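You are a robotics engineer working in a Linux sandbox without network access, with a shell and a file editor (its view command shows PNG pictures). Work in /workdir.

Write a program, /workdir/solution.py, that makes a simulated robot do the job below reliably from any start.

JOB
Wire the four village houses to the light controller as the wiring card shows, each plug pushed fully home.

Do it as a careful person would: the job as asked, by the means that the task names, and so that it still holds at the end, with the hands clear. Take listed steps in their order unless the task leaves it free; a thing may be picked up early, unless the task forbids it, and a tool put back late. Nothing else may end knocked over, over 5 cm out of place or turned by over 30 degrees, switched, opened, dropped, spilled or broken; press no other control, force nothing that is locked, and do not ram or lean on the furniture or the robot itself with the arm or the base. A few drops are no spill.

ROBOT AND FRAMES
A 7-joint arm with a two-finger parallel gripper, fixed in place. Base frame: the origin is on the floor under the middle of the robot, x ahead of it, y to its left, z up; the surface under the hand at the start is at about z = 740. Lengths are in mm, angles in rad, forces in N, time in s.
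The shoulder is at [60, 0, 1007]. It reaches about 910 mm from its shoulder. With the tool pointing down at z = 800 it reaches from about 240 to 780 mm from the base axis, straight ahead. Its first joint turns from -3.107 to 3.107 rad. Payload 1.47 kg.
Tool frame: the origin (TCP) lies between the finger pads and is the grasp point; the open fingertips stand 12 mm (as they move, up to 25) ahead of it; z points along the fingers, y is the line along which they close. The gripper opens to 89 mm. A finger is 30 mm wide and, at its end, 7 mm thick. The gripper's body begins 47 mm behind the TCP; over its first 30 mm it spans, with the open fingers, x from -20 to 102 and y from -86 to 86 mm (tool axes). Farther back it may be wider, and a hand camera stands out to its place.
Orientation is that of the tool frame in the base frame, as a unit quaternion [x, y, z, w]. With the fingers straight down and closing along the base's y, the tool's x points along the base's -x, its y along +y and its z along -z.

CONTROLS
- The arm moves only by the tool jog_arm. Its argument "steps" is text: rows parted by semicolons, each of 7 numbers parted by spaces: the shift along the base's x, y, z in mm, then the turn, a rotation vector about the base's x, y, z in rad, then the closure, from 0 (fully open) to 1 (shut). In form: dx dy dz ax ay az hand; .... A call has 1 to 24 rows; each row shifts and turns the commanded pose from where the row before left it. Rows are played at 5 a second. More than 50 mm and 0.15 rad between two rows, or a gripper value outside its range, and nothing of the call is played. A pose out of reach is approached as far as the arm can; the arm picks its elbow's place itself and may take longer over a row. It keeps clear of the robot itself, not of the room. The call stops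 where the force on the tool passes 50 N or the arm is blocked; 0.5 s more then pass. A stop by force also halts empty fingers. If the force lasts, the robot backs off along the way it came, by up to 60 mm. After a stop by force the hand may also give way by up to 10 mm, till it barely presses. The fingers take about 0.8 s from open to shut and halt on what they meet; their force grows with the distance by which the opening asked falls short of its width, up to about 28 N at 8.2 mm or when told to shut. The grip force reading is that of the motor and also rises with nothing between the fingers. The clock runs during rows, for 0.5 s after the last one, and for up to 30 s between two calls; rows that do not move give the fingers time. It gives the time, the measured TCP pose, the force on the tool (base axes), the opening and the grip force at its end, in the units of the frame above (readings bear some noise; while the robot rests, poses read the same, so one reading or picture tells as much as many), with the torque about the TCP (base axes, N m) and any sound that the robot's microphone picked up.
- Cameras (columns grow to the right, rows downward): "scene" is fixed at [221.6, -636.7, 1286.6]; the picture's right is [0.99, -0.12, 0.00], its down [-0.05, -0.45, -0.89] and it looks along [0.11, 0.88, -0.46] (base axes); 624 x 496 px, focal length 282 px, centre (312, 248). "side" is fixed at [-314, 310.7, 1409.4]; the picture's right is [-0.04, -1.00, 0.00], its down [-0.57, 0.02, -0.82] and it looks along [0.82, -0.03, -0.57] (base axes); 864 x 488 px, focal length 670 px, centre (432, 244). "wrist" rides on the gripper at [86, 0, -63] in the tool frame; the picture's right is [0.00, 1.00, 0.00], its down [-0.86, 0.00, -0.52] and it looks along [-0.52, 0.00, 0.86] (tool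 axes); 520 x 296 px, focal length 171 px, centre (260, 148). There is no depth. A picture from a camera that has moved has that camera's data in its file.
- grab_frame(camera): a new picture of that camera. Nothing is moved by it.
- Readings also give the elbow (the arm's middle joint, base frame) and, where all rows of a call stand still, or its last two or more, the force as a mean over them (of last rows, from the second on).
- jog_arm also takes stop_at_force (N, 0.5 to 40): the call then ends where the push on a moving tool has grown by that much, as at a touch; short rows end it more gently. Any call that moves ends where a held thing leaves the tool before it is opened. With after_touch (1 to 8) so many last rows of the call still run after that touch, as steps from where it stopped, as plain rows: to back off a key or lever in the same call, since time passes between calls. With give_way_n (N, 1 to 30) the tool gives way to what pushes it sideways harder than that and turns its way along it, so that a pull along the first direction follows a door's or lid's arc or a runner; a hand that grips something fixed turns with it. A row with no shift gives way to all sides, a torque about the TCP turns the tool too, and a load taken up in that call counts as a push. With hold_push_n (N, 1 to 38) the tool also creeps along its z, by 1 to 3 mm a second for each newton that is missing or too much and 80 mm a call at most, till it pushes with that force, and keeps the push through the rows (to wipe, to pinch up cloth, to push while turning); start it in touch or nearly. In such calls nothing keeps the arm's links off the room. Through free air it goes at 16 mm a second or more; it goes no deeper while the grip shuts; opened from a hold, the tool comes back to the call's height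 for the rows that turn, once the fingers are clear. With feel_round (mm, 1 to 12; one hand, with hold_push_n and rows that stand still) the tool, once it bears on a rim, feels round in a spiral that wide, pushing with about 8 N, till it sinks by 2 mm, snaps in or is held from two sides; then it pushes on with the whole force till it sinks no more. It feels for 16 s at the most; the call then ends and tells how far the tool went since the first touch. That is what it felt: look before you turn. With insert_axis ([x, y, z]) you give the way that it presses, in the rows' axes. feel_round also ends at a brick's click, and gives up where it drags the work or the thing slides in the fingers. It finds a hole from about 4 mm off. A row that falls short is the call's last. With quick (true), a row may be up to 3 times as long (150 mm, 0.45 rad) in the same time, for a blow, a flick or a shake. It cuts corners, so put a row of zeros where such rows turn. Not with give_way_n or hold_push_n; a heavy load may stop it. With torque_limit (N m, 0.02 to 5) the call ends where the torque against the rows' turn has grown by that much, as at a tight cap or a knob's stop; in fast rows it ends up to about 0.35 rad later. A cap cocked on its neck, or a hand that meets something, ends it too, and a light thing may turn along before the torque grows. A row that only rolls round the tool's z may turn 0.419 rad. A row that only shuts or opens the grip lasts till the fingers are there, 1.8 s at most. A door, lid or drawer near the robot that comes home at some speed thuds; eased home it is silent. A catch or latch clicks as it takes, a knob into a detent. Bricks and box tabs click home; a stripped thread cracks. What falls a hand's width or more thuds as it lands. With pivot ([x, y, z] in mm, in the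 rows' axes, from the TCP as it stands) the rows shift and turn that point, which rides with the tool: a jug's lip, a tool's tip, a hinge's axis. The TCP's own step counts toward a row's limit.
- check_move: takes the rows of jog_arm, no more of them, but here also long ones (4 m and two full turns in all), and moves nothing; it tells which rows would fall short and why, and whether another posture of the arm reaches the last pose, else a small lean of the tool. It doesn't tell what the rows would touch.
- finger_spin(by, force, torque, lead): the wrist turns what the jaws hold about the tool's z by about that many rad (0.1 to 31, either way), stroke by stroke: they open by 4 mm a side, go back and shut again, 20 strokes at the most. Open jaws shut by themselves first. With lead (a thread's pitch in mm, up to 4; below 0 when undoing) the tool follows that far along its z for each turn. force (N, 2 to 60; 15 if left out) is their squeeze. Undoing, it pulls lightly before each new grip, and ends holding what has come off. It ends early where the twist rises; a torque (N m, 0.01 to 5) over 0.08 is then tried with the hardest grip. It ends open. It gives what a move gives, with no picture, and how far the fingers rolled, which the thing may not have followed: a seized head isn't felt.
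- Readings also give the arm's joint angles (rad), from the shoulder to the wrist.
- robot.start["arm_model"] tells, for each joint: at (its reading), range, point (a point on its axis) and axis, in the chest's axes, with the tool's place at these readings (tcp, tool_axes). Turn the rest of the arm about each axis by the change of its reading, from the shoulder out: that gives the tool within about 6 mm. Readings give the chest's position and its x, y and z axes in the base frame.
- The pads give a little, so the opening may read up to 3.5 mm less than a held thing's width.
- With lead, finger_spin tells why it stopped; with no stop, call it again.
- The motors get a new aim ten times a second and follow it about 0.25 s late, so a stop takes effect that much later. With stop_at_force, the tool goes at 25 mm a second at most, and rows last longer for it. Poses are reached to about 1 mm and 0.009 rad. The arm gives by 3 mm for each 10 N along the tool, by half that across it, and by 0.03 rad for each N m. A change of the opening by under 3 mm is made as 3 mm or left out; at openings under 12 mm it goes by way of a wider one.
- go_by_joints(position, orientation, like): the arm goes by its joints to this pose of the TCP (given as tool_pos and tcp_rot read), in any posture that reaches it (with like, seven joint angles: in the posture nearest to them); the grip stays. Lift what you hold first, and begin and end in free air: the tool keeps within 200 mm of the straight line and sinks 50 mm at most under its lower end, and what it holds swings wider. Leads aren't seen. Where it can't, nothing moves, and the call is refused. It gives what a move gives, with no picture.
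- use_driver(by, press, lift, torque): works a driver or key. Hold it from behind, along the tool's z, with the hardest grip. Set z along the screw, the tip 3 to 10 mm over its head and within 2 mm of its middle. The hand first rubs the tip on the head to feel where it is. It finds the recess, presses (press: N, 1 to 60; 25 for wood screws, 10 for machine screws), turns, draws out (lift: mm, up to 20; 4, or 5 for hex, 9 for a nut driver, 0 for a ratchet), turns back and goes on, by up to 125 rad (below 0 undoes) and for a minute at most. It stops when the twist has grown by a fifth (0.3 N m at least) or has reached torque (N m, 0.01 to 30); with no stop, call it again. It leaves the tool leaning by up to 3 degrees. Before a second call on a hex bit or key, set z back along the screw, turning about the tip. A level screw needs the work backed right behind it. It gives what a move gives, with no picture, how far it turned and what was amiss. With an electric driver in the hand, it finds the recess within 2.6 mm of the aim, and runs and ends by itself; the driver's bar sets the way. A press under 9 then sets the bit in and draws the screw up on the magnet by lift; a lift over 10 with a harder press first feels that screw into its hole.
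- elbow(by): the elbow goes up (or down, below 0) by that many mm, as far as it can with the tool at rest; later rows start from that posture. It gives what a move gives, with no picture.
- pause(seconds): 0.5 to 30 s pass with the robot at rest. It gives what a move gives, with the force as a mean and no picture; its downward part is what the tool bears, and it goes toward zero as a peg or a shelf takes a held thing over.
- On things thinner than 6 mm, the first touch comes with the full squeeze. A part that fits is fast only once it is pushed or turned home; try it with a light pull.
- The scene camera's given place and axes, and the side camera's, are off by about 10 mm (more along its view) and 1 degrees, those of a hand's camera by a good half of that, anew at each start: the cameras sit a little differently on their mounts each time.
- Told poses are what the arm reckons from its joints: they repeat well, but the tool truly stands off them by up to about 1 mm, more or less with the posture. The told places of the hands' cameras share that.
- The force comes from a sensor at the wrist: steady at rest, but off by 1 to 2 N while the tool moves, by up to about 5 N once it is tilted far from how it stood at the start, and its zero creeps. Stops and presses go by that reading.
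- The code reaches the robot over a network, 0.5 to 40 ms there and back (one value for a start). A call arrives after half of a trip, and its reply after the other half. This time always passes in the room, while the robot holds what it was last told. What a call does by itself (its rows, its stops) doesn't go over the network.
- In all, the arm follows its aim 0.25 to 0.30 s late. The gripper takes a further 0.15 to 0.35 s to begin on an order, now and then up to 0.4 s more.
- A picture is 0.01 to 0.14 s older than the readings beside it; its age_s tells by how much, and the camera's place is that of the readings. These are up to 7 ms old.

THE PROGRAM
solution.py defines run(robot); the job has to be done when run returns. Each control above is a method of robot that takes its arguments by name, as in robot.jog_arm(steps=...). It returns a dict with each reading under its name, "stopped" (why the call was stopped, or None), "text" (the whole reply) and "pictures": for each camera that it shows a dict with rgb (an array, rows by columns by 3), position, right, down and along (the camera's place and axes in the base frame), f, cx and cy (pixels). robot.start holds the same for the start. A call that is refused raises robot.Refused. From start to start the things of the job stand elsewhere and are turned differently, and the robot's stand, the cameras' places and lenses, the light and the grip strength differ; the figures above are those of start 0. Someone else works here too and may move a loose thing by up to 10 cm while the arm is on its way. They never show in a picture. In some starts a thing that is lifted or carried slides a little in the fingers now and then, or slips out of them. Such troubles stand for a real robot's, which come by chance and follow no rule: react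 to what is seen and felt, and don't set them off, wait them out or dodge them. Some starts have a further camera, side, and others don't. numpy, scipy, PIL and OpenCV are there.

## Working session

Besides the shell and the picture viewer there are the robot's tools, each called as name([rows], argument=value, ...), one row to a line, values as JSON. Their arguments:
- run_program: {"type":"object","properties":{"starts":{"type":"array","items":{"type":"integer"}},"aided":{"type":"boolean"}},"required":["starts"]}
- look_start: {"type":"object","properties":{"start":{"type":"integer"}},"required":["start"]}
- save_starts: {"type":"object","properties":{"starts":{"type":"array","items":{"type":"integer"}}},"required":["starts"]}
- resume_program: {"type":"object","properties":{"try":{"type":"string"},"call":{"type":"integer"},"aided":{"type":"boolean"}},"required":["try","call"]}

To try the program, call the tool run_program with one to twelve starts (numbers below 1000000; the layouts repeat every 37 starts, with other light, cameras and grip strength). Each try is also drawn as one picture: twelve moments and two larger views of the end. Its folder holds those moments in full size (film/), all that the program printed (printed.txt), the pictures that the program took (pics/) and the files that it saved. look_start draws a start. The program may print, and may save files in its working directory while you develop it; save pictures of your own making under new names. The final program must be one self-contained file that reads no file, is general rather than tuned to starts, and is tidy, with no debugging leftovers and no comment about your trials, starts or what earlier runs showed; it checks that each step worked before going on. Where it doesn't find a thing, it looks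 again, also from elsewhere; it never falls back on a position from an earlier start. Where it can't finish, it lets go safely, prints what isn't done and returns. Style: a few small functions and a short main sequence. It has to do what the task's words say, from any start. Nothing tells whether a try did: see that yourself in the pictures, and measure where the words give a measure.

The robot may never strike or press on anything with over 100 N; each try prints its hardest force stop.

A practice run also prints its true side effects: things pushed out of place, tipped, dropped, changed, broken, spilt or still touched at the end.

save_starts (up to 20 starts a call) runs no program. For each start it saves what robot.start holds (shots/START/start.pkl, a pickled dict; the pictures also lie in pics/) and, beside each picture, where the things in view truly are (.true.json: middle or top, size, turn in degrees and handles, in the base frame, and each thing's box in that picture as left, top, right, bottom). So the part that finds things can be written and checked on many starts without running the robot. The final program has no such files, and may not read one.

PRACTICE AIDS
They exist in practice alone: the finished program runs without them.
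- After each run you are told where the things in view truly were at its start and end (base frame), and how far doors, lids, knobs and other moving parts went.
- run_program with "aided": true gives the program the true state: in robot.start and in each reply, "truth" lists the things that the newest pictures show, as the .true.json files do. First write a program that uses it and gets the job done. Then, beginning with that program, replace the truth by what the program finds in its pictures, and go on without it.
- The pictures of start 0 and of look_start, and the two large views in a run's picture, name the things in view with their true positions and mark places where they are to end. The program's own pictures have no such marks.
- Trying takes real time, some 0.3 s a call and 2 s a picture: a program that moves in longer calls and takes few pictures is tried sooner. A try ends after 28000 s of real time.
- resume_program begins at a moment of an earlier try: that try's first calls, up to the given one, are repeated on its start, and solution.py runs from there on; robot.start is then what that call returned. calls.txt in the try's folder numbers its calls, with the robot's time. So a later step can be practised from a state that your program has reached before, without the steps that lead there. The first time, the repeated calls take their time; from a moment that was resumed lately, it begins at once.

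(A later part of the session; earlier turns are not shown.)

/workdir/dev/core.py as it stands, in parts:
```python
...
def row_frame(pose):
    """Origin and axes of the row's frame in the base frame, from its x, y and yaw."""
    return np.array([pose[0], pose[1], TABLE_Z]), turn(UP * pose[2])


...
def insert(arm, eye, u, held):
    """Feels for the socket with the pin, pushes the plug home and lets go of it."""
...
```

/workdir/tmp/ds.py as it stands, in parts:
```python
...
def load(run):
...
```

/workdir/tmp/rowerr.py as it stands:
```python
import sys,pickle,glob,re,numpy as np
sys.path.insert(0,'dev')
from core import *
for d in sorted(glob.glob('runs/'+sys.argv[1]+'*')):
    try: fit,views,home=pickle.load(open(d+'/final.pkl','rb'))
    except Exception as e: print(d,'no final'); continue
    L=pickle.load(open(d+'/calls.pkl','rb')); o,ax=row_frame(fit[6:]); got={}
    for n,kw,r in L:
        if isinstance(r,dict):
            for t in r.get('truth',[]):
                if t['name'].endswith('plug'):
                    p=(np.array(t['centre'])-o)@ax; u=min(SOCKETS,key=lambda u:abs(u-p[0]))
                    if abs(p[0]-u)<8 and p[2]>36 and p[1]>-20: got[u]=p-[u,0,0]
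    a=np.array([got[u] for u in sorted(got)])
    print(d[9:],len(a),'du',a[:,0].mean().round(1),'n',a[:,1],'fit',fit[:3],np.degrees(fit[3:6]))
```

run_program(starts=[87,394,417,458,498,536,574,614,656,694,732,770], aided=true)

```text
start 87: the program ran to its end; ended at 635 s after 413 calls; force stops 0; side effects: none; picture: runs/018_start87/film.png
truly, at the start (base frame, mm): white lead middle [290.0, 484.0, 742.0]; white plug middle [331.0, 337.0, 746.0], turned 24.0 degrees; white plug middle [371.0, 355.0, 746.0], turned 24.0 degrees; green lead middle [574.0, 190.0, 742.0]; green plug middle [420.0, 197.0, 746.0], turned 73.0 degrees; green plug middle [431.0, 240.0, 746.0], turned 76.0 degrees; red lead middle [414.0, 490.0, 742.0]; red plug middle [455.0, 353.0, 746.0], turned 9.0 degrees; red plug middle [499.0, 360.0, 746.0], turned 9.0 degrees; blue lead middle [590.0, 87.0, 743.0]; blue plug middle [504.0, 210.0, 750.0], turned 22.0 degrees; blue plug middle [541.0, 235.0, 747.0], turned 28.0 degrees
truly, at the end (base frame, mm): white lead middle [402.0, 362.0, 755.0]; white plug middle [589.0, 368.0, 780.0], turned 135.0 degrees; white plug middle [409.0, 548.0, 780.0], turned 136.0 degrees; green lead middle [476.0, 286.0, 756.0]; green plug middle [490.0, 467.0, 780.0], turned -45.0 degrees; green plug middle [654.0, 303.0, 780.0], turned -46.0 degrees; red lead middle [584.0, 242.0, 761.0]; red plug middle [721.0, 236.0, 780.0], turned 135.0 degrees; red plug middle [557.0, 400.0, 780.0], turned 135.0 degrees; blue lead middle [619.0, 146.0, 755.0]; blue plug middle [622.0, 335.0, 780.0], turned -45.0 degrees; blue plug middle [802.0, 155.0, 780.0], turned -46.0 degrees
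All eight plugs are home.
real s 1008 calls 413

start 394: the program ran to its end; ended at 1024 s after 701 calls; force stops 4, the hardest at 66 N; side effects: none; picture: runs/018_start394/film.png
truly, at the start (base frame, mm): white lead middle [372.0, 285.0, 742.0]; white plug middle [422.0, 141.0, 746.0], turned 27.0 degrees; white plug middle [461.0, 161.0, 746.0], turned 27.0 degrees; green lead middle [640.0, 90.0, 743.0]; green plug middle [540.0, 203.0, 746.0], turned 34.0 degrees; green plug middle [577.0, 227.0, 746.0], turned 34.0 degrees; red lead middle [339.0, 513.0, 742.0]; red plug middle [429.0, 389.0, 746.0], turned 44.0 degrees; red plug middle [460.0, 420.0, 746.0], turned 44.0 degrees; blue lead middle [680.0, -38.0, 742.0]; blue plug middle [616.0, 101.0, 746.0], turned 16.0 degrees; blue plug middle [659.0, 114.0, 746.0], turned 16.0 degrees
truly, at the end (base frame, mm): white lead middle [474.0, 378.0, 773.0]; white plug middle [590.0, 297.0, 780.0], turned 136.0 degrees; white plug middle [409.0, 477.0, 780.0], turned 135.0 degrees; green lead middle [501.0, 201.0, 753.0]; green plug middle [490.0, 396.0, 779.0], turned -46.0 degrees; green plug middle [655.0, 232.0, 780.0], turned -45.0 degrees; red lead middle [584.0, 180.0, 756.0]; red plug middle [721.0, 165.0, 780.0], turned 134.0 degrees; red plug middle [557.0, 329.0, 780.0], turned 135.0 degrees; blue lead middle [613.0, 82.0, 755.0]; blue plug middle [622.0, 264.0, 780.0], turned -45.0 degrees; blue plug middle [802.0, 84.0, 781.0], turned -45.0 degrees
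white lead: a move was stopped
white lead: a move was stopped
white lead: a move was stopped
white lead: the cable is nowhere free
white lead: a move was stopped
white lead: the cable is nowhere free
white lead: a move was stopped
white lead: the cable is nowhere free
All eight plugs are home.
real s 1573 calls 701

start 417: the program ran to its end; ended at 748 s after 480 calls; force stops 2, the hardest at 66 N; side effects: none; picture: runs/018_start417/film.png
truly, at the start (base frame, mm): white lead middle [121.0, 555.0, 742.0]; white plug middle [230.0, 447.0, 746.0], turned 53.0 degrees; white plug middle [256.0, 482.0, 746.0], turned 53.0 degrees; green lead middle [519.0, 146.0, 742.0]; green plug middle [389.0, 226.0, 746.0], turned 50.0 degrees; green plug middle [417.0, 260.0, 746.0], turned 50.0 degrees; red lead middle [293.0, 606.0, 742.0]; red plug middle [367.0, 472.0, 746.0], turned 37.0 degrees; red plug middle [402.0, 499.0, 746.0], turned 37.0 degrees; blue lead middle [635.0, 266.0, 742.0]; blue plug middle [518.0, 349.0, 746.0], turned 64.0 degrees; blue plug middle [538.0, 388.0, 746.0], turned 63.0 degrees
truly, at the end (base frame, mm): white lead middle [297.0, 468.0, 755.0]; white plug middle [483.0, 474.0, 780.0], turned 135.0 degrees; white plug middle [303.0, 654.0, 780.0], turned 135.0 degrees; green lead middle [392.0, 394.0, 761.0]; green plug middle [384.0, 573.0, 780.0], turned -45.0 degrees; green plug middle [548.0, 409.0, 780.0], turned -45.0 degrees; red lead middle [446.0, 343.0, 761.0]; red plug middle [615.0, 342.0, 780.0], turned -46.0 degrees; red plug middle [451.0, 506.0, 780.0], turned 136.0 degrees; blue lead middle [530.0, 270.0, 767.0]; blue plug middle [516.0, 440.0, 780.0], turned -41.0 degrees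; blue plug middle [696.0, 261.0, 780.0], turned 135.0 degrees; scrap tray middle [-43.0, 891.0, 760.0], turned -45.0 degrees
blue lead: a move was stopped
blue lead: a move was stopped
All eight plugs are home.
real s 1197 calls 480

start 458: the program ran to its end; ended at 707 s after 462 calls; force stops 0; side effects: none; picture: runs/018_start458/film.png
truly, at the start (base frame, mm): white lead middle [188.0, 300.0, 740.0]; white plug middle [331.0, 248.0, 746.0], turned 79.0 degrees; white plug middle [340.0, 291.0, 746.0], turned 79.0 degrees; green lead middle [584.0, -4.0, 742.0]; green plug middle [468.0, 96.0, 746.0], turned 41.0 degrees; green plug middle [501.0, 125.0, 746.0], turned 41.0 degrees; red lead middle [261.0, 418.0, 742.0]; red plug middle [406.0, 368.0, 746.0], turned 79.0 degrees; red plug middle [414.0, 411.0, 746.0], turned 79.0 degrees; blue lead middle [589.0, 158.0, 742.0]; blue plug middle [439.0, 187.0, 746.0], turned 71.0 degrees; blue plug middle [453.0, 229.0, 746.0], turned 71.0 degrees
truly, at the end (base frame, mm): white lead middle [331.0, 362.0, 757.0]; white plug middle [519.0, 368.0, 780.0], turned 134.0 degrees; white plug middle [338.0, 548.0, 780.0], turned 136.0 degrees; green lead middle [405.0, 284.0, 757.0]; green plug middle [420.0, 467.0, 780.0], turned -45.0 degrees; green plug middle [583.0, 302.0, 779.0], turned -46.0 degrees; red lead middle [466.0, 223.0, 755.0]; red plug middle [650.0, 236.0, 780.0], turned 134.0 degrees; red plug middle [486.0, 400.0, 780.0], turned 136.0 degrees; blue lead middle [653.0, 173.0, 756.0]; blue plug middle [731.0, 155.0, 780.0], turned -47.0 degrees; blue plug middle [551.0, 335.0, 780.0], turned -44.0 degrees
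red lead: a move was stopped
All eight plugs are home.
real s 999 calls 462

start 498: the program ran to its end; ended at 663 s after 419 calls; force stops 0; side effects: none; picture: runs/018_start498/film.png
truly, at the start (base frame, mm): white lead middle [284.0, -30.0, 742.0]; white plug middle [295.0, -182.0, 746.0], turned 13.0 degrees; white plug middle [338.0, -172.0, 746.0], turned 13.0 degrees; green lead middle [310.0, -429.0, 742.0]; green plug middle [268.0, -281.0, 746.0], turned 8.0 degrees; green plug middle [312.0, -276.0, 746.0], turned 8.0 degrees; red lead middle [403.0, 64.0, 742.0]; red plug middle [390.0, -88.0, 746.0], turned 3.0 degrees; red plug middle [434.0, -85.0, 746.0], turned 3.0 degrees; blue lead middle [506.0, -531.0, 742.0]; blue plug middle [463.0, -400.0, 746.0], turned 34.0 degrees; blue plug middle [499.0, -376.0, 746.0], turned 34.0 degrees
truly, at the end (base frame, mm): white lead middle [432.0, -37.0, 762.0]; white plug middle [527.0, 98.0, 780.0], turned -90.0 degrees; white plug middle [526.0, -157.0, 779.0], turned -89.0 degrees; green lead middle [388.0, -134.0, 755.0]; green plug middle [527.0, -17.0, 780.0], turned -90.0 degrees; green plug middle [527.0, -249.0, 780.0], turned -91.0 degrees; red lead middle [408.0, -219.0, 760.0]; red plug middle [526.0, -343.0, 780.0], turned 89.0 degrees; red plug middle [527.0, -111.0, 780.0], turned 90.0 degrees; blue lead middle [394.0, -313.0, 756.0]; blue plug middle [527.0, -203.0, 780.0], turned -90.0 degrees; blue plug middle [526.0, -458.0, 780.0], turned -91.0 degrees
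All eight plugs are home.
real s 1005 calls 419

start 536: the program ran to its end; ended at 737 s after 478 calls; force stops 0; side effects: none; picture: runs/018_start536/film.png
truly, at the start (base frame, mm): white lead middle [290.0, 422.0, 742.0]; white plug middle [310.0, 271.0, 746.0], turned 16.0 degrees; white plug middle [353.0, 283.0, 746.0], turned 16.0 degrees; green lead middle [632.0, 19.0, 742.0]; green plug middle [498.0, 93.0, 746.0], turned 53.0 degrees; green plug middle [525.0, 128.0, 746.0], turned 53.0 degrees; red lead middle [390.0, 456.0, 742.0]; red plug middle [478.0, 331.0, 746.0], turned 43.0 degrees; red plug middle [510.0, 361.0, 746.0], turned 43.0 degrees; blue lead middle [612.0, 119.0, 742.0]; blue plug middle [492.0, 214.0, 746.0], turned 43.0 degrees; blue plug middle [524.0, 244.0, 746.0], turned 43.0 degrees
truly, at the end (base frame, mm): white lead middle [330.0, 367.0, 759.0]; white plug middle [519.0, 368.0, 780.0], turned 134.0 degrees; white plug middle [338.0, 548.0, 780.0], turned 135.0 degrees; green lead middle [430.0, 311.0, 757.0]; green plug middle [420.0, 467.0, 780.0], turned -45.0 degrees; green plug middle [583.0, 302.0, 781.0], turned -44.0 degrees; red lead middle [515.0, 227.0, 757.0]; red plug middle [650.0, 236.0, 780.0], turned 135.0 degrees; red plug middle [486.0, 400.0, 780.0], turned 135.0 degrees; blue lead middle [590.0, 166.0, 756.0]; blue plug middle [551.0, 335.0, 780.0], turned -45.0 degrees; blue plug middle [732.0, 155.0, 780.0], turned -45.0 degrees
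All eight plugs are home.
real s 1145 calls 478

start 574: the program ran to its end; ended at 1489 s after 1058 calls; force stops 0; side effects: none; picture: runs/018_start574/film.png
truly, at the start (base frame, mm): white lead middle [208.0, 343.0, 742.0]; white plug middle [323.0, 241.0, 746.0], turned 57.0 degrees; white plug middle [347.0, 278.0, 746.0], turned 57.0 degrees; green lead middle [673.0, 48.0, 743.0]; green plug middle [543.0, 134.0, 746.0], turned 48.0 degrees; green plug middle [576.0, 162.0, 746.0], turned 45.0 degrees; red lead middle [362.0, 440.0, 742.0]; red plug middle [455.0, 318.0, 746.0], turned 46.0 degrees; red plug middle [486.0, 350.0, 746.0], turned 46.0 degrees; blue lead middle [685.0, 110.0, 743.0]; blue plug middle [593.0, 231.0, 746.0], turned 30.0 degrees; blue plug middle [630.0, 253.0, 746.0], turned 26.0 degrees
truly, at the end (base frame, mm): white lead middle [332.0, 362.0, 756.0]; white plug middle [519.0, 368.0, 780.0], turned 135.0 degrees; white plug middle [338.0, 548.0, 780.0], turned 136.0 degrees; green lead middle [437.0, 294.0, 775.0]; green plug middle [583.0, 302.0, 780.0], turned 135.0 degrees; green plug middle [420.0, 467.0, 780.0], turned 129.0 degrees; red lead middle [478.0, 241.0, 761.0]; red plug middle [650.0, 236.0, 780.0], turned 134.0 degrees; red plug middle [486.0, 400.0, 780.0], turned -45.0 degrees; blue lead middle [534.0, 177.0, 760.0]; blue plug middle [551.0, 335.0, 779.0], turned -45.0 degrees; blue plug middle [731.0, 155.0, 780.0], turned -46.0 degrees
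red lead: a move was stopped
green lead: a move was stopped
green lead: something lies under the fingers
green lead: the cable is nowhere free
green lead: the cable is nowhere free
green lead: a move was stopped
green lead: something lies under the fingers
green lead: something lies under the fingers
green lead: the cable is nowhere free
green lead: the cable is nowhere free
green lead: a move was stopped
green lead: the cable is nowhere free
green lead: the cable is nowhere free
green lead: the cable is nowhere free
green lead: the cable is nowhere free
green lead: the cable is nowhere free
green lead: the cable is nowhere free
green lead: the cable is nowhere free
All eight plugs are home.
real s 2272 calls 1058

start 614: the program ran to its end; ended at 620 s after 392 calls; force stops 0; side effects: none; picture: runs/018_start614/film.png
truly, at the start (base frame, mm): white lead middle [288.0, 353.0, 742.0]; white plug middle [285.0, 200.0, 746.0], turned 7.0 degrees; white plug middle [329.0, 205.0, 746.0], turned 7.0 degrees; green lead middle [645.0, -96.0, 742.0]; green plug middle [516.0, -14.0, 746.0], turned 49.0 degrees; green plug middle [544.0, 20.0, 746.0], turned 49.0 degrees; red lead middle [387.0, 402.0, 746.0]; red plug middle [450.0, 281.0, 746.0], turned 13.0 degrees; red plug middle [493.0, 291.0, 746.0], turned 13.0 degrees; blue lead middle [748.0, -15.0, 742.0]; blue plug middle [620.0, 49.0, 746.0], turned 72.0 degrees; blue plug middle [633.0, 91.0, 746.0], turned 72.0 degrees
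truly, at the end (base frame, mm): white lead middle [370.0, 260.0, 759.0]; white plug middle [554.0, 261.0, 780.0], turned -45.0 degrees; white plug middle [374.0, 442.0, 780.0], turned 135.0 degrees; green lead middle [444.0, 175.0, 757.0]; green plug middle [455.0, 360.0, 780.0], turned -44.0 degrees; green plug middle [619.0, 196.0, 780.0], turned -45.0 degrees; red lead middle [566.0, 162.0, 757.0]; red plug middle [685.0, 130.0, 780.0], turned 134.0 degrees; red plug middle [521.0, 294.0, 779.0], turned 136.0 degrees; blue lead middle [617.0, 61.0, 775.0]; blue plug middle [587.0, 229.0, 780.0], turned 135.0 degrees; blue plug middle [767.0, 49.0, 780.0], turned -45.0 degrees; wiring card middle [694.0, 477.0, 917.0], turned -41.0 degrees
All eight plugs are home.
real s 924 calls 392

start 656: the program ran to its end; ended at 742 s after 447 calls; force stops 0; side effects: none; picture: runs/018_start656/film.png
truly, at the start (base frame, mm): white lead middle [395.0, 86.0, 742.0]; white plug middle [311.0, -42.0, 746.0], turned -25.0 degrees; white plug middle [352.0, -60.0, 746.0], turned -25.0 degrees; green lead middle [359.0, -426.0, 742.0]; green plug middle [325.0, -277.0, 746.0], turned 5.0 degrees; green plug middle [369.0, -274.0, 746.0], turned 5.0 degrees; red lead middle [499.0, 236.0, 743.0]; red plug middle [418.0, 108.0, 747.0], turned -25.0 degrees; red plug middle [458.0, 87.0, 746.0], turned -23.0 degrees; blue lead middle [400.0, -317.0, 742.0]; blue plug middle [374.0, -164.0, 746.0], turned -25.0 degrees; blue plug middle [414.0, -183.0, 746.0], turned -25.0 degrees
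truly, at the end (base frame, mm): white lead middle [485.0, 89.0, 755.0]; white plug middle [527.0, -57.0, 780.0], turned 90.0 degrees; white plug middle [527.0, 198.0, 780.0], turned 90.0 degrees; green lead middle [390.0, -39.0, 754.0]; green plug middle [527.0, 83.0, 780.0], turned -90.0 degrees; green plug middle [527.0, -149.0, 780.0], turned -90.0 degrees; red lead middle [463.0, -121.0, 752.0]; red plug middle [526.0, -243.0, 781.0], turned -91.0 degrees; red plug middle [526.0, -11.0, 780.0], turned 90.0 degrees; blue lead middle [396.0, -245.0, 758.0]; blue plug middle [526.0, -103.0, 780.0], turned -90.0 degrees; blue plug middle [526.0, -358.0, 780.0], turned -91.0 degrees
All eight plugs are home.
real s 1182 calls 447

start 694: the program ran to its end; ended at 1068 s after 684 calls; force stops 0; side effects: none; picture: runs/018_start694/film.png
truly, at the start (base frame, mm): white lead middle [412.0, -28.0, 742.0]; white plug middle [341.0, -164.0, 746.0], turned -19.0 degrees; white plug middle [383.0, -178.0, 746.0], turned -19.0 degrees; green lead middle [309.0, -483.0, 742.0]; green plug middle [288.0, -329.0, 746.0], turned 3.0 degrees; green plug middle [331.0, -335.0, 746.0], turned -12.0 degrees; red lead middle [495.0, 101.0, 743.0]; red plug middle [489.0, -39.0, 746.0], turned -16.0 degrees; red plug middle [530.0, -51.0, 746.0], turned -15.0 degrees; blue lead middle [400.0, -462.0, 743.0]; blue plug middle [443.0, -315.0, 746.0], turned -26.0 degrees; blue plug middle [483.0, -334.0, 746.0], turned -26.0 degrees
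truly, at the end (base frame, mm): white lead middle [485.0, -49.0, 764.0]; white plug middle [527.0, -157.0, 780.0], turned 90.0 degrees; white plug middle [527.0, 98.0, 780.0], turned 90.0 degrees; green lead middle [388.0, -142.0, 756.0]; green plug middle [527.0, -17.0, 780.0], turned -90.0 degrees; green plug middle [527.0, -249.0, 780.0], turned -90.0 degrees; red lead middle [423.0, -172.0, 763.0]; red plug middle [527.0, -111.0, 780.0], turned -90.0 degrees; red plug middle [527.0, -343.0, 780.0], turned 83.0 degrees; blue lead middle [392.0, -328.0, 753.0]; blue plug middle [527.0, -203.0, 780.0], turned -90.0 degrees; blue plug middle [526.0, -458.0, 780.0], turned -92.0 degrees
red lead: the plug is not where it was
red lead: the plug did not go into its socket
white lead: something lies under the fingers
All eight plugs are home.
real s 1746 calls 684

start 732: the program ran to its end; ended at 1581 s after 968 calls; force stops 1, the hardest at 56 N; side effects: none; picture: runs/018_start732/film.png
truly, at the start (base frame, mm): white lead middle [-47.0, 302.0, 742.0]; white plug middle [100.0, 260.0, 746.0], turned 82.0 degrees; white plug middle [106.0, 303.0, 746.0], turned 82.0 degrees; green lead middle [552.0, 297.0, 742.0]; green plug middle [399.0, 294.0, 746.0], turned 83.0 degrees; green plug middle [404.0, 338.0, 746.0], turned 83.0 degrees; red lead middle [97.0, 449.0, 742.0]; red plug middle [222.0, 377.0, 746.0], turned 53.0 degrees; red plug middle [249.0, 412.0, 746.0], turned 52.0 degrees; blue lead middle [447.0, 461.0, 742.0]; blue plug middle [296.0, 480.0, 746.0], turned 75.0 degrees; blue plug middle [307.0, 523.0, 746.0], turned 75.0 degrees
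truly, at the end (base frame, mm): white lead middle [122.0, 416.0, 765.0]; white plug middle [207.0, 527.0, 780.0], turned -179.0 degrees; white plug middle [-48.0, 526.0, 780.0], turned 1.0 degrees; green lead middle [210.0, 426.0, 765.0]; green plug middle [67.0, 527.0, 780.0], turned 0.0 degrees; green plug middle [299.0, 527.0, 780.0], turned -1.0 degrees; red lead middle [256.0, 392.0, 762.0]; red plug middle [161.0, 527.0, 780.0], turned 0.0 degrees; red plug middle [393.0, 526.0, 780.0], turned 0.0 degrees; blue lead middle [386.0, 391.0, 753.0]; blue plug middle [253.0, 527.0, 780.0], turned 0.0 degrees; blue plug middle [508.0, 527.0, 780.0], turned -1.0 degrees; wiring card middle [132.0, 789.0, 917.0], turned 7.0 degrees
green lead: a place is out of reach
red lead: a place is out of reach
red lead: a place is out of reach
white lead: a move was stopped
white lead: a move was stopped
red lead: a place is out of reach
red lead: a place is out of reach
red lead: a place is out of reach
red lead: a move was stopped
All eight plugs are home.
real s 2741 calls 968

start 770: the program ran to its end; ended at 743 s after 472 calls; force stops 0; side effects: none; picture: runs/018_start770/film.png
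truly, at the start (base frame, mm): white lead middle [100.0, 407.0, 742.0]; white plug middle [174.0, 273.0, 746.0], turned 38.0 degrees; white plug middle [208.0, 300.0, 746.0], turned 40.0 degrees; green lead middle [495.0, 179.0, 742.0]; green plug middle [370.0, 240.0, 746.0], turned 79.0 degrees; green plug middle [379.0, 283.0, 746.0], turned 79.0 degrees; red lead middle [169.0, 422.0, 744.0]; red plug middle [322.0, 363.0, 746.0], turned 76.0 degrees; red plug middle [308.0, 411.0, 746.0], turned 65.0 degrees; blue lead middle [616.0, 147.0, 742.0]; blue plug middle [503.0, 250.0, 746.0], turned 39.0 degrees; blue plug middle [537.0, 277.0, 746.0], turned 39.0 degrees
truly, at the end (base frame, mm): white lead middle [334.0, 348.0, 759.0]; white plug middle [448.0, 367.0, 780.0], turned 136.0 degrees; white plug middle [268.0, 548.0, 780.0], turned 136.0 degrees; green lead middle [351.0, 277.0, 753.0]; green plug middle [349.0, 467.0, 780.0], turned -45.0 degrees; green plug middle [513.0, 303.0, 780.0], turned -45.0 degrees; red lead middle [396.0, 265.0, 759.0]; red plug middle [579.0, 236.0, 780.0], turned 134.0 degrees; red plug middle [415.0, 400.0, 780.0], turned 135.0 degrees; blue lead middle [491.0, 142.0, 753.0]; blue plug middle [481.0, 335.0, 780.0], turned -45.0 degrees; blue plug middle [661.0, 155.0, 780.0], turned -45.0 degrees
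All eight plugs are home.
real s 1216 calls 472
```

```bash
cd /workdir; python3 tmp/rowerr.py 018; python3 - <<'E'
import pickle,glob,numpy as np,sys
sys.path.insert(0,'dev')
from core import *
for d in sorted(glob.glob('runs/018*')):
    L=pickle.load(open(d+'/calls.pkl','rb')); fit=pickle.load(open(d+'/final.pkl','rb'))[0]; o,ax=row_frame(fit[6:])
    for i,(n,kw,r) in enumerate(L):
        if isinstance(r,dict) and r.get('stopped') and 'as was asked' not in r['stopped']:
            print(d[9:],i+1,n,r['t'],(np.array(r['tool_pos'])-o)@ax,np.array(r['ft_force'])@ax,r['grip_width'],r['joint angles'],kw.get('steps','').split(';')[0],kw.get('steps','').count(';')+1,r['stopped'][:150])
E
```

```text
start394 8 du 0.8 n [-13.1 -12.9 -12.8 -12.  -12.6 -11.8 -12.4 -12.1] fit [-2.1  0.3  1.4] [-0.2 -0.3  0.1]
start417 8 du -0.5 n [-13.4 -13.5 -13.5 -13.6 -14.3 -13.7 -13.7 -13.8] fit [3.4 4.5 2.2] [0.5 0.3 0. ]
start458 8 du 0.8 n [-13.6 -12.6 -13.1 -12.3 -12.9 -13.4 -12.5 -12.2] fit [-2.3  1.6 -5.4] [-0.7  0.2 -0.1]
start498 8 du -0.8 n [-13.  -13.  -12.9 -13.9 -12.9 -12.9 -13.8 -13.8] fit [ 0.3 -5.6 -3.2] [-0.1 -0.1  0. ]
start536 8 du -0.9 n [-12.8 -11.9 -12.5 -11.7 -12.4 -13.  -12.2 -11.3] fit [-0.  -1.8 -5.6] [ 0.4 -0.1 -0.5]
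start574 8 du -1.4 n [-13.4 -12.8 -13.5 -12.8 -13.5 -14.3 -13.6 -13.6] fit [ 0.8 -2.2  0.9] [0.3 0.8 0.5]
start614 8 du 0.5 n [-12.3 -13.1 -13.2 -13.2 -12.6 -13.3 -13.4 -12.8] fit [  4.5   3.4 -11.2] [-0.2  0.2 -0.1]
start656 8 du 0.9 n [-13.3 -13.2 -14.2 -13.2 -14.2 -13.2 -14.1 -14.1] fit [ 0.7  2.3 11.9] [-0.3  0.3 -0.3]
start694 8 du 0.3 n [-13.2 -12.7 -12.4 -12.2 -12.  -11.8 -11.4 -11.9] fit [-0.4 -2.4 -4.9] [-0.5 -0.4  0.4]
start732 8 du 0.2 n [-13.9 -12.9 -12.8 -12.8 -12.8 -12.8 -13.7 -12.7] fit [ 3.8 -7.   8.8] [-0.2 -0.5  0.2]
start770 8 du 0.4 n [-13.8 -13.3 -13.6 -13.3 -12.4 -12.2 -12.5 -11.2] fit [-4.   0.6 12.8] [-0.3 -0.3  0. ]
start87 8 du 0.1 n [-13.2 -13.4 -13.5 -13.6 -13.7 -13.7 -13.9 -14.1] fit [ 7.6 -0.8  2.4] [-0.3 -0.2 -0.6]
start394 471 jog_arm 719.4 [-277.7  -16.7   58.2] [-0.8 -3.   1.9] 12.8 [1.641, 0.742, -0.815, 1.785, 0.698, 0.834, 2.868] 2.15231 2.09022 0.69000 0.00000 0.00000 0.00000 1.00000 1 stopped in row 1: the force on the tool passed its limit at 55 N (the readings are from after the stop); the commanded pose is now the measured one
start394 533 jog_arm 810.9 [-277.9  -16.7   60.8] [-2.  -2.8  1.3] 12.8 [1.651, 0.745, -0.829, 1.782, 0.698, 0.843, 2.868] 2.12231 2.12033 0.93000 0.00000 0.00000 0.00000 1.00000 1 stopped in row 1: the force on the tool passed its limit at 59 N (the readings are from after the stop); the commanded pose is now the measured one
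start394 586 jog_arm 877.9 [-277.4  -16.6   58.5] [ 0.  -1.8  0.3] 12.8 [1.648, 0.747, -0.826, 1.784, 0.702, 0.838, 2.864] 2.28662 1.95544 0.66000 0.00000 0.00000 0.00000 1.00000 1 stopped in row 1: the force on the tool passed its limit at 66 N (the readings are from after the stop); the commanded pose is now the measured one
start394 638 jog_arm 941.3 [-277.3  -16.6   59.7] [-0.7 -3.   1.2] 12.8 [0.421, 0.641, 0.599, 1.803, -0.527, 0.77, -2.641] 2.00034 2.24274 -0.03000 0.00000 0.00000 0.00000 1.00000 1 stopped in row 1: the force on the tool passed its limit at 55 N (the readings are from after the stop); the commanded pose is now the measured one
start417 399 jog_arm 611.6 [277.7 -17.7  60.1] [ -0.1 -18.5  -1. ] 12.9 [0.892, 1.075, -0.876, 1.223, 0.887, 1.131, 2.33] 1.57236 2.66932 0.21000 0.00000 0.00000 0.00000 1.00000 1 stopped in row 1: the force on the tool passed its limit at 66 N (the readings are from after the stop); the commanded pose is now the measured one
start417 400 jog_arm 612.2 [277.7 -17.6  60.4] [-1.1 -2.  -0.7] 12.9 [0.885, 1.08, -0.876, 1.206, 0.876, 1.145, 2.34] -27.61663 -27.66518 0.00000 0.00007 0.00007 0.00000 1.00000 3 stopped in row 1: the force on the tool passed its limit at 50 N (the readings are from after the stop); the commanded pose is now the measured one
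start732 511 jog_arm 811.0 [-277.8  -17.2   60. ] [-0.1 -4.2  3.5] 12.8 [1.37, 0.438, 0.426, 2.051, -0.34, 0.63, -2.693] 0.06501 2.99997 0.12000 0.00000 0.00000 0.00000 1.00000 1 stopped in row 1: the force on the tool passed its limit at 56 N (the readings are from after the stop); the commanded pose is now the measured one
```

```bash
cd /workdir && cat > tmp/lg.sh <<'E'
grep -v "  push\|inhand\|turn by\|close\|outcome home 0 0\|^card" runs/$1/log.txt | sed 's/np.int64//g' | cut -c1-150 | sed 's/^seats.*/seats/' | awk '/^plan/{p=$0;next} /^GO/{g=$0; pp=p; next} /^gripped/{gr=$0; next} /^seats/{next} /^home/{next} {if(g!=""&&/^STUCK/){print pp; print g}; if(/^PULL|^HAUL/){print p}; print; g=""}'
E
for r in 394 417 732; do echo == $r; sh tmp/lg.sh 018_start$r; done
```

```text
== 394
plan 005_plan b(156,-93,151|0.73) b(136,-131,150|0.71) r(-192,-22,132|0.88) w(-16,-201,-18|0.91) w(-29,-243,-18|0.89) g(10,-114,167|0.80) 109.10
PULL red True [-191.8  -22. ] [-148.8  -68.    27. ] 2.41 60 [-100. -135.]
plan 012_plan b(136,-131,150|0.69) w(-15,-201,-17|0.91) w(-29,-243,-18|0.92) g(10,-115,168|0.87) 246.20
PULL green True [  10.2 -114.5] [ 153.8 -169.8   27. ] 2.63 152 [ 200. -255.]
plan 016_plan b(156,-93,150|0.80) b(134,-131,150|0.67) w(-15,-201,-18|0.92) w(-29,-243,-19|0.91) 345.50
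PULL blue True [ 134.3 -131. ] [ 189.  -161.5   27. ] 2.50 60 [ 200. -240.]
plan 020_plan b(155,-92,111|0.78) w(-28,-243,-19|0.91) w(-16,-202,-20|0.88) 435.60
PULL blue True [154.8 -92. ] [ 173.2 -141.6   27. ] -1.35 56 [ 260. -165.]
plan 027_plan w(-7,-220,-63|0.83) 591.60
PULL white True [  -7.5 -219.7] [ -64.4 -111.2   27. ] 5.02 120 [-280. -135.]
PRESS -278.00 -17
plan 032_plan [] 740.90
PULL white False [-298.8  -13.6] [-275.6  -27.8   27. ] 1.75 80 [-200. -165.]
STUCK white a move was stopped [-274.1  -28.8   29.1] [ 0.7 -3.7  0.2] 13.10 756.00
PRESS -278.00 -19
STUCK white the cable is nowhere free [ 256.2 -151.   194.8] [-1.6 -0.9  0.7] 89.00 835.80
PRESS -278.00 -18
STUCK white the cable is nowhere free [ 255.7 -150.1  192.9] [-1.5 -0.9  0.3] 89.00 902.20
PRESS -278.00 -14
STUCK white the cable is nowhere free [ 278.4 -149.5  193.6] [-1.1 -1.3 -0.3] 89.00 963.20
PRESS -278.00 -15
== 417
plan 005_plan b(74,-34,176|0.93) r(-99,-53,-7|0.89) r(-106,-96,-8|0.89) w(-185,-211,8|0.88) w(-193,-168,8|0.84) g(84,-255,-176|0.92) g(81,-211,-175|0.
PULL blue True [ 73.8 -33.8] [135.  -45.7  27. ] 2.75 60 [ -40. -180.]
plan 012_plan r(-94,-101,11|0.81) w(-191,-170,11|0.77) w(-183,-212,7|0.76) g(85,-255,-174|0.94) g(82,-215,177|0.93) 263.40
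PULL red True [ -93.8 -100.9] [-143.8 -111.    27. ] 0.20 48 [ -40. -225.]
PRESS 278.00 -25
plan 029_plan [] 632.00
PULL blue False [ 193.8 -146. ] [ 148.9 -142.8   27. ] 3.07 48 [ 100. -180.]
plan 030_plan [] 668.20
PULL blue False [ 192.6 -165.2] [ 153.7 -180.2   27. ] 2.92 52 [ 120. -240.]
STUCK blue a move was stopped [ 125.  -223.9   81.1] [-1.3  4.9 -1.8] 3.10 685.80
HOOKED [ 126.2 -224.9  132.8] [-0.6  2.7 -2.5]
PRESS 278.00 -15
== 732
plan 011_plan b(75,-17,143|0.89) r(-8,-162,-44|0.93) r(17,-127,-37|0.83) g(170,-246,174|0.87) g(175,-202,173|0.87) 223.50
PULL blue True [ 75.5 -17.2] [117.7 -49.3  27. ] -0.65 56 [ 160. -135.]
plan 018_plan r(-8,-162,-43|0.92) r(18,-126,-37|0.84) g(194,-188,38|0.90) 389.00
PULL green True [ 194.2 -188.2] [ 158.5 -215.5   27. ] -2.60 48 [ 100. -150.]
plan 019_plan r(-8,-162,-43|0.92) r(19,-127,-36|0.83) g(139,-126,29|0.94) 425.00
GO green [ 139.  -126.     6.4] 69.00
STUCK green a place is out of reach [  67.9 -108.4   91.7] [ 0.5 -0.3  0.8] 13.20 457.20
plan 022_plan r(19,-127,-37|0.77) r(-7,-162,-47|0.84) 500.90
PULL green False [  58.7 -112.1] [  42.5 -162.3   27. ] -2.54 184 [-140. -255.]
plan 026_plan r(-10,-163,-47|0.88) 605.10
PULL red True [  -9.9 -163.2] [ -49.7 -125.5   27. ] 5.61 52 [-200. -180.]
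plan 027_plan r(-150,-233,-61|0.88) g(102,-56,-2|0.67) 652.90
GO red [-150.5 -233.     6.4] -69.00
STUCK red a place is out of reach [-68.9 -95.3  85. ] [ 0.9 -0.1  0.5] 14.00 678.60
plan 030_plan r(15,-132,-39|0.81) r(-48,-124,61|0.81) 725.40
GO red [ -48.5 -123.8    6.4] -69.00
STUCK red a place is out of reach [-67.6 -96.3  84.8] [0.9 0.3 0.7] 14.00 750.00
PRESS -278.00 -27
plan 033_plan r(16,-133,-37|0.78) r(-52,-123,65|0.79) 831.70
PULL white False [-285.   -54.2] [-109.1  -33.9   27. ] 2.16 244 [ -20. -225.]
STUCK white a move was stopped [ -28.1 -210.1   80.2] [-3.6  2.8  0.4] 3.20 862.40
HOOKED [ -29.8 -209.6  117.9] [-4.3  3.5 -0.4]
PRESS -278.00 -14
plan 035_plan r(-45,-125,59|0.83) 936.40
GO red [ -45.5 -124.6    6.4] -69.00
STUCK red a place is out of reach [-67.8 -96.   85.3] [ 0.6 -0.2  0.3] 14.00 961.70
plan 038_plan r(-52,-127,74|0.84) 1007.90
PULL red True [ -52.2 -126.9] [-225.9  -44.6   27. ] 0.43 276 [-340. -135.]
plan 039_plan r(-88,-90,55|0.85) r(-112,-96,48|0.77) 1054.80
PULL red True [-88.5 -89.5] [-211.9 -127.4   27. ] 0.06 136 [-340. -180.]
plan 040_plan r(-221,-110,62|0.81) r(-219,-131,61|0.71) 1101.70
PULL red True [-218.8 -130.8] [-324.5 -201.5   27. ] -2.66 140 [-340. -255.]
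STUCK red a place is out of reach [-337.3 -246.3   79.5] [0.3 0.  0.6] 3.20 1123.60
plan 042_plan r(-220,-128,72|0.86) r(-245,-158,75|0.78) 1162.40
PULL red True [-220.3 -127.6] [-269.9 -219.3   27. ] -2.16 108 [-340. -240.]
plan 043_plan r(-220,-127,75|0.86) r(-285,-193,96|0.80) 1204.70
GO red [-284.9 -193.4    6.4] -69.00
STUCK red a place is out of reach [-68.4 -97.   86.3] [0.6 0.1 0.6] 14.00 1239.60
plan 046_plan r(-229,-115,150|0.84) r(-68,-128,85|0.90) 1284.90
GO red [-228.8 -114.9    6.4] -69.00
STUCK red a move was stopped [-220.5 -121.1  105.4] [0.5 0.3 0.1] 12.80 1306.00
plan 052_plan [] 1415.20
PULL red False [-234.4 -129.4] [-117.7 -183.5   27. ] -0.68 144 [ -40. -255.]
plan 053_plan r(-127,-168,174|0.69) 1460.30
PULL red True [-127.5 -168.4] [ -22.8 -236.    27. ] -0.56 136 [ 160. -255.]
```

```bash
cd /workdir && grep -n -A22 "GO white.*-278" runs/018_start394/log.txt | sed 's/np.int64//g' | cut -c1-200 | tail -24; echo ...; grep -A14 "PRESS" runs/018_start394/log.txt | cut -c1-120 | grep -v "^seats\|^plan" | tail -48; echo == 417;  grep -B16 -A14 "PRESS 278.00 -25" runs/018_start417/log.txt | cut -c1-120; echo == 732; grep -B14 -A14 "PRESS -278.00 -27" runs/018_start732/log.txt | cut -c1-120
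```

```text
124:GO white [-279.5 -208.4    6.4] -278.00
125-close 029_close w(-279,-210,-84|0.90)
126-gripped 12.80 [ 0.7 -0.4  0.6] [-1.1 -1.5  0. ] 28.20
127-turn by 3.04
128-inhand 030_inhand 13.10 [0.637, 0.396, 0.328, 2.066, -0.258, 0.593, -2.786]
129-  push -22.11 [ 0.3 -0.1 -0.1] 
130-  push -20.25 [ 2.1 -2.3  0.8] 
131-  push -18.82 [ 1.3 -5.9  2.5] 
132-  push -17.93 [ 1.5 -9.5  2.7] 
133-  push -16.86 [  1.4 -13.1   2.9] 
134-  push -15.74 [  1.9 -18.5   5.7] 
135-  push -15.39 [  0.8 -21.    4. ] 
136-  push -11.47 [  0.5 -17.8   1. ] SNAP
137-  push -11.44 [  0.7 -23.8   3.6] 
138-outcome home 0 0
139-seats 031_seats [] [((-278.0, 'white'), (-17)), ((-163.0, 'green'), (-13)), ((-69.0, 'red'), (-14)), ((-23.0, 'white'), (-13)), ((23.0, 'blue'), (-13)), ((69.0, 'green'), (-14)), ((163.0, 'red'), 
140-PRESS -278.00 -17
141-gripped 13.10 [0.2 0.  0. ] [-0.8 -1.6 -0.2] 28.10
142-  push -16.59 [  0.8 -17.5   6.6] 
143-  push -16.50 [  0.7 -21.6   6.4] 
144-  push -15.55 [ -0.2 -25.3   5.2] 
145-  push -15.26 [  0.8 -29.3   4.8] 
146-  push -13.06 [  0.4 -31.5   3. ] 
...
PRESS -278.00 -17
gripped 13.10 [0.2 0.  0. ] [-0.8 -1.6 -0.2] 28.10
  push -16.59 [  0.8 -17.5   6.6] 
  push -16.50 [  0.7 -21.6   6.4] 
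  push -15.55 [ -0.2 -25.3   5.2] 
  push -15.26 [  0.8 -29.3   4.8] 
  push -13.06 [  0.4 -31.5   3. ] 
  push -12.23 [  0.6 -33.    1.6] 
  push -7.97 [  0.1 -32.5   2.3] 
PULL white False [-298.8  -13.6] [-275.6  -27.8   27. ] 1.75 80 [-200. -165.]
gripped 14.10 [ 0.4 -0.3  0.9] [-0.4 -3.3  2.5] 27.20
STUCK white a move was stopped [-274.1  -28.8   29.1] [ 0.7 -3.7  0.2] 13.10 756.00
PRESS -278.00 -19
gripped 12.80 [ 0.2 -0.4  1.1] [-0.9 -0.8  0.6] 28.50
  push -17.56 [  0.3 -17.4   5.9] 
  push -17.25 [  0.7 -22.6   7.6] 
  push -16.36 [  0.2 -25.5   4.9] 
  push -14.81 [ -0.  -26.7   3.7] 
  push -12.77 [  0.3 -27.5   1.3] 
  push -10.00 [  0.1 -29.3   2.6] 
  push -9.29 [ -0.  -32.3   3.1] 
STUCK white the cable is nowhere free [ 256.2 -151.   194.8] [-1.6 -0.9  0.7] 89.00 835.80
PRESS -278.00 -18
gripped 13.10 [ 0.1 -0.2 -0.3] [ 0.8 -1.8  0.4] 27.60
  push -16.66 [  0.2 -18.2   7.8] 
  push -15.98 [  0.5 -23.1   7.1] 
  push -15.29 [  0.8 -25.5   6.6] 
  push -14.01 [  0.3 -28.    5.2] 
  push -12.76 [  0.4 -30.3   3.2] 
  push -8.00 [  0.4 -25.1  -1.7] 
  push -7.70 [  0.8 -31.3   2.2] 
STUCK white the cable is nowhere free [ 255.7 -150.1  192.9] [-1.5 -0.9  0.3] 89.00 902.20
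PRESS -278.00 -14
gripped 12.80 [ 0.6 -0.6  0.4] [ 0.5 -3.2  0.8] 27.60
  push -13.80 [  2.  -17.1   6.8] 
  push -13.48 [  2.8 -22.8   6.6] 
  push -13.10 [  1.6 -25.2   6.6] 
  push -11.39 [  1.4 -27.6   5.2] 
  push -10.72 [  0.8 -29.6   3.1] 
  push -6.59 [ -0.6 -26.5  -0.1] 
STUCK white the cable is nowhere free [ 278.4 -149.5  193.6] [-1.1 -1.3 -0.3] 89.00 963.20
PRESS -278.00 -15
gripped 13.10 [ 0.8 -0.1  0.1] [ 0.2 -2.1  0.2] 28.00
  push -14.81 [  2.6 -18.2   6.8] 
  push -14.79 [  2.  -22.9   6.5] 
  push -14.47 [  2.1 -26.5   6.8] 
home {163.0: 'red', -69.0: 'red', 69.0: 'green', -163.0: 'green', 23.0: 'blue', 278.0: 'blue', -23.0: 'white', -278.0: '
== 417
  push -14.19 [ -1.1 -21.4   3.7] 
outcome home 0 0
plan 025_plan g(82,-257,165|0.90) 520.80
GO green [  81.5 -257.3    6.4] -163.00
close 026_close g(83,-257,164|0.90)
gripped 12.90 [ 0.5 -0.5 -0.2] [-0.4  0.1  0. ] 26.70
turn by 4.99
inhand 027_inhand 13.30 [1.0, 0.567, 0.098, 1.768, -0.134, 0.7, -2.752]
  push -21.86 [-0.6 -0.1 -1. ] 
  push -19.90 [ 0.3 -4.   1.1] 
  push -18.38 [ 0.2 -7.1  1.1] 
  push -15.87 [ 0.6 -7.8  1.3] 
  push -13.78 [  0.6 -10.1   2.1] SNAP
  push -13.82 [  2.  -16.    3.5] 
outcome home 0 0
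seats 028_seats [] [((-278.0, 'white'), np.int64(-13)), ((-163.0, 'green'), np.int64(-14)), ((-69.0, 'red'), np.int64(-1
PRESS 278.00 -25
gripped 12.90 [0.1 0.  0.1] [-1.5 -0.5 -0.5] 27.40
  push -23.86 [ -6.8 -18.9   6.1] 
  push -23.12 [ -6.1 -21.2   6. ] 
  push -21.60 [ -4.1 -22.9   3.1] 
  push -19.98 [ -3.5 -24.    2.4] 
  push -18.07 [ -2.6 -25.2   1.5] 
  push -14.98 [ -1.7 -24.9   1.2] 
  push -14.30 [ -1.9 -28.4   1.1] 
  push -12.50 [ -1.8 -31.2   1.8] 
  push -8.73 [ -1.4 -28.7   0. ] 
  push -7.23 [ -2.6 -35.5   0.7] 
plan 029_plan [] 632.00
PULL blue False [ 193.8 -146. ] [ 148.9 -142.8   27. ] 3.07 48 [ 100. -180.]
gripped 3.10 [-0.   0.  -0.3] [ 0.1  0.1 -0.8] 26.60
== 732
plan 027_plan r(-150,-233,-61|0.88) g(102,-56,-2|0.67) 652.90
GO red [-150.5 -233.     6.4] -69.00
close 028_close r(-151,-233,-63|0.81)
gripped 14.00 [0.3 0.6 0.4] [0.3 0.2 0.9] 27.90
turn by 2.66
STUCK red a place is out of reach [-68.9 -95.3  85. ] [ 0.9 -0.1  0.5] 14.00 678.60
seats 029_seats [] [((-278.0, 'white'), np.int64(-12)), ((-163.0, 'green'), np.int64(-13)), ((-69.0, 'red'), None), ((-2
plan 030_plan r(15,-132,-39|0.81) r(-48,-124,61|0.81) 725.40
GO red [ -48.5 -123.8    6.4] -69.00
close 031_close r(-48,-122,61|0.72)
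gripped 14.00 [-0.7  0.   0.3] [ 0.8 -0.2  0.6] 27.70
turn by 0.51
STUCK red a place is out of reach [-67.6 -96.3  84.8] [0.9 0.3 0.7] 14.00 750.00
seats 032_seats [] [((-278.0, 'white'), np.int64(-27)), ((-163.0, 'green'), np.int64(-14)), ((-69.0, 'red'), None), ((-2
PRESS -278.00 -27
gripped 12.80 [ 0.1 -0.   0.1] [ 0.3 -0.4  1.1] 28.50
  push -25.88 [  2.7 -18.2   8.8] 
  push -25.80 [  1.4 -19.9   6.8] 
  push -23.82 [  1.4 -20.9   5.1] 
  push -22.24 [  0.7 -22.8   3.3] 
  push -20.47 [  0.8 -24.    2.8] 
  push -18.66 [  0.4 -25.2   2. ] 
  push -16.45 [  0.3 -26.1   0.8] 
  push -14.68 [  0.5 -29.4   2.2] 
  push -13.20 [  1.4 -31.8   2.6] 
  push -11.82 [  0.4 -34.2   1.9] 
  push -6.85 [  0.2 -31.5   0.4] 
plan 033_plan r(16,-133,-37|0.78) r(-52,-123,65|0.79) 831.70
PULL white False [-285.   -54.2] [-109.1  -33.9   27. ] 2.16 244 [ -20. -225.]
```

```bash
cd /workdir && python3 - <<'E'
import pickle,numpy as np,re,glob,sys
sys.path.insert(0,'dev')
from core import *
L=pickle.load(open('runs/018_start732/calls.pkl','rb'))
for i,(n,kw,r) in enumerate(L):
    if isinstance(r,dict) and n!='grab_frame' and (735<r['t']<752 or 1295<r['t']<1308):
        print(i+1,n,r['t'],r['tool_pos'],r['joint angles'],r['ft_force'],(re.findall('out of reach.*',r['text']) or [''])[0][50:160],(r['stopped'] or '')[:50])
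# TCP depth at and after snaps
at=[];end=[]
for d in sorted(glob.glob('runs/01[78]*')):
    L=pickle.load(open(d+'/calls.pkl','rb')); fit=pickle.load(open(d+'/final.pkl','rb'))[0]; o,ax=row_frame(fit[6:])
    for i,(n,kw,r) in enumerate(L):
        if isinstance(r,dict) and 'snap' in r.get('text',''):
            f=lambda r:(((np.array(r['tool_pos'])-o)@ax)[1],-(np.array(r['ft_force'])@ax)[1])
            at.append(f(L[i-1][2])+f(r)+f(L[i+1][2]))
at=np.array(at); print(len(at)); print(np.percentile(at,[0,5,50,95,100],axis=0))
E
sh tmp/lg.sh 018_start574 | cut -c1-110 | tail -42
```

```text
462 jog_arm 735.2 [177.8, 408.1, 781.0] [0.876, 0.169, 0.394, 2.517, -0.265, 0.36, -2.691] [0.8, 0.3, 0.7]  
463 jog_arm 735.9 [176.5, 407.8, 781.1] [0.873, 0.171, 0.401, 2.512, -0.253, 0.37, -2.709] [0.6, 0.1, 0.6]  
464 jog_arm 737.6 [176.2, 407.7, 767.2] [0.89, 0.215, 0.374, 2.51, -0.312, 0.333, -2.663] [0.5, 0.1, 0.8]  
465 jog_arm 739.1 [176.2, 407.9, 767.3] [0.883, 0.215, 0.379, 2.512, -0.302, 0.33, -2.674] [0.8, -0.2, 0.6]  
466 jog_arm 743.5 [177.0, 406.8, 845.2] [0.826, -0.026, 0.473, 2.491, -0.021, 0.562, -2.889] [0.8, 0.3, 0.4]  
467 jog_arm 744.3 [176.9, 404.4, 845.0] [0.826, -0.033, 0.473, 2.499, -0.014, 0.559, -2.894] [0.7, 0.1, 0.8]  
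468 jog_arm 747.5 [160.2, 404.1, 844.5] [2.812, -0.489, -1.51, 2.47, -0.726, 0.717, -2.878] [0.8, 0.1, 0.3]  
469 jog_arm 750.0 [162.2, 443.5, 824.8] [3.061, -1.04, -1.6, 2.283, -1.234, 1.112, -2.571] [0.9, 0.3, 0.7] w 2 (row 2: joint 1 at its end (1 is at the shoulder); short by 33.0 mm and 0.0 rad) 
795 jog_arm 1296.3 [9.8, 418.0, 779.7] [0.716, 0.281, 0.897, 2.482, -0.26, 0.438, 2.325] [0.1, 0.1, 1.0]  
796 jog_arm 1297.0 [10.0, 418.3, 781.1] [0.716, 0.271, 0.899, 2.487, -0.26, 0.431, 2.328] [0.5, 0.2, 0.1]  
797 jog_arm 1298.7 [9.4, 418.2, 767.2] [0.775, 0.314, 0.827, 2.484, -0.326, 0.396, 2.377] [0.4, 0.1, 0.6]  
798 jog_arm 1301.6 [9.6, 418.3, 767.3] [0.775, 0.314, 0.827, 2.484, -0.326, 0.398, 2.377] [-0.1, 0.0, 0.7]  
799 jog_arm 1305.3 [9.5, 419.1, 845.7] [0.543, -0.014, 1.115, 2.456, 0.19, 0.628, 2.016] [-2.7, -0.8, -0.9]  
800 jog_arm 1306.0 [9.3, 418.8, 845.4] [0.543, -0.014, 1.115, 2.456, 0.188, 0.628, 2.016] [0.5, 0.3, 0.1]  stopped in row 1: the force on the tool changed by
801 jog_arm 1307.4 [8.8, 408.9, 845.1] [0.56, -0.082, 1.105, 2.491, 0.291, 0.63, 1.946] [-0.9, 4.9, -1.8]  stopped in row 1: the force on the tool changed by
191
[[-30.7   6.8 -27.2   7.4 -27.   12.5]
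 [-29.    8.4 -25.6   8.7 -25.   14.2]
 [-26.5  14.  -23.6  13.6 -23.2  19.4]
 [-23.9  20.9 -21.3  19.6 -20.9  24.9]
 [-22.4  22.4 -20.1  21.6 -19.5  27.1]]
plan 005_plan b(135,-14,157|0.84) r(-35,-93,1|0.93) r(-35,-48,2|0.91) w(-73,-241,11|0.92) w(-83,-198,11|0.92) 
PULL blue True [135.4 -14.5] [191.2 -43.4  27. ] 2.59 60 [ 340. -195.]
plan 012_plan r(-6,-23,135|0.70) w(-82,-198,10|0.93) w(-73,-241,11|0.93) g(119,-175,119|0.67) 264.60
PULL red True [ -5.8 -22.6] [ 144.1 -111.    27. ] 3.86 240 [ 300. -180.]
STUCK red a move was stopped [ 172.5 -121.6   78.5] [-1.1  3.7 -1.6] 2.80 286.10
plan 014_plan r(-10,-23,137|0.89) w(-83,-198,10|0.92) w(-74,-241,10|0.85) 326.90
PULL red True [ -9.5 -23.1] [  92.8 -220.8   27. ] -1.82 248 [ 220. -225.]
plan 018_plan w(-82,-198,11|0.92) w(-73,-241,11|0.91) g(105,-170,111|0.72) 437.30
PULL green True [ 105.4 -170. ] [ 187.9 -269.3   27. ] 2.85 132 [ 320. -180.]
plan 019_plan w(-83,-198,11|0.92) w(-73,-241,11|0.91) g(185,-184,-154|0.85) g(96,-139,155|0.66) 479.60
PULL green True [  96. -139.] [ 299.2 -158.5   27. ] 2.80 212 [ 340. -255.]
plan 029_plan g(90,-138,-66|0.71) 707.90
PULL green True [  90.5 -138.3] [ 66.9 -69.4  27. ] 1.82 76 [ 260. -165.]
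STUCK green a move was stopped [ 67.5 -68.2  34.6] [ 1.   4.9 -3.2] 2.10 724.00
plan 031_plan g(90,-144,-68|0.67) 761.00
PULL green True [  89.7 -144.5] [ 70.4 -97.3  27. ] 5.05 48 [ -60. -195.]
STUCK green something lies under the fingers [ 70.3 -96.8  31.3] [-1.4  0.3  0.9] 22.10 773.00
STUCK green the cable is nowhere free [ 255.2 -149.4  193.7] [-0.8  0.2 -0.5] 88.80 805.10
STUCK green the cable is nowhere free [ 255.2 -149.9  193.7] [-1.1 -0.4 -0.6] 88.30 841.10
plan 037_plan g(89,-146,-71|0.67) 872.00
PULL green True [  88.8 -145.9] [ 68.8 -86.2  27. ] 5.04 60 [ 260. -150.]
STUCK green a move was stopped [ 68.3 -85.3  43.2] [-0.7  4.5 -3.6] 2.80 888.70
plan 039_plan g(88,-146,-70|0.67) 927.10
PULL green True [  87.9 -145.8] [ 70.2 -97.9  27. ] 5.07 48 [ -60. -210.]
STUCK green something lies under the fingers [ 70.2 -97.6  30.4] [-1.7  1.   0.9] 22.10 939.60
plan 041_plan g(88,-145,-69|0.69) 975.80
PULL green True [  87.8 -145.1] [ 69.6 -97.5  27. ] 5.01 48 [ -60. -195.]
STUCK green something lies under the fingers [ 69.5 -96.1  30.7] [-1.1 -0.2  0.7] 22.10 989.40
STUCK green the cable is nowhere free [ 255.1 -149.5  192.9] [-0.7  0.  -0.7] 88.80 1021.50
STUCK green the cable is nowhere free [ 256.1 -148.9  194.1] [-1.5  0.1 -0.6] 88.80 1051.50
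plan 047_plan g(88,-145,-69|0.70) 1083.30
PULL green True [  88.1 -145. ] [ 66.9 -85.8  27. ] 4.96 60 [ 260. -150.]
STUCK green a move was stopped [ 66.3 -83.7  43.7] [-0.3  4.4 -4.2] 2.80 1100.30
STUCK green the cable is nowhere free [ 255.9 -149.7  193.2] [-1.2  0.1 -1. ] 88.30 1134.00
STUCK green the cable is nowhere free [ 256. -149.  194.] [-1.1 -0.1 -1. ] 88.30 1164.80
STUCK green the cable is nowhere free [ 255.9 -149.9  194.1] [-1.  -0.3 -0.8] 88.80 1195.70
STUCK green the cable is nowhere free [ 256.1 -149.8  192.8] [-0.9 -0.4 -1.2] 88.80 1226.40
STUCK green the cable is nowhere free [ 255.9 -149.5  193.8] [-0.5 -0.1 -0.5] 88.30 1256.30
STUCK green the cable is nowhere free [ 255.2 -148.9  194.2] [-0.6 -0.3 -0.6] 88.30 1287.40
STUCK green the cable is nowhere free [ 255.9 -149.8  193.3] [-0.6 -0.2 -0.6] 88.80 1317.70
plan 063_plan g(87,-146,-70|0.67) 1351.40
PULL green True [  87.1 -146.5] [ 157.  -172.2   27. ] 2.64 84 [ 340. -240.]
```

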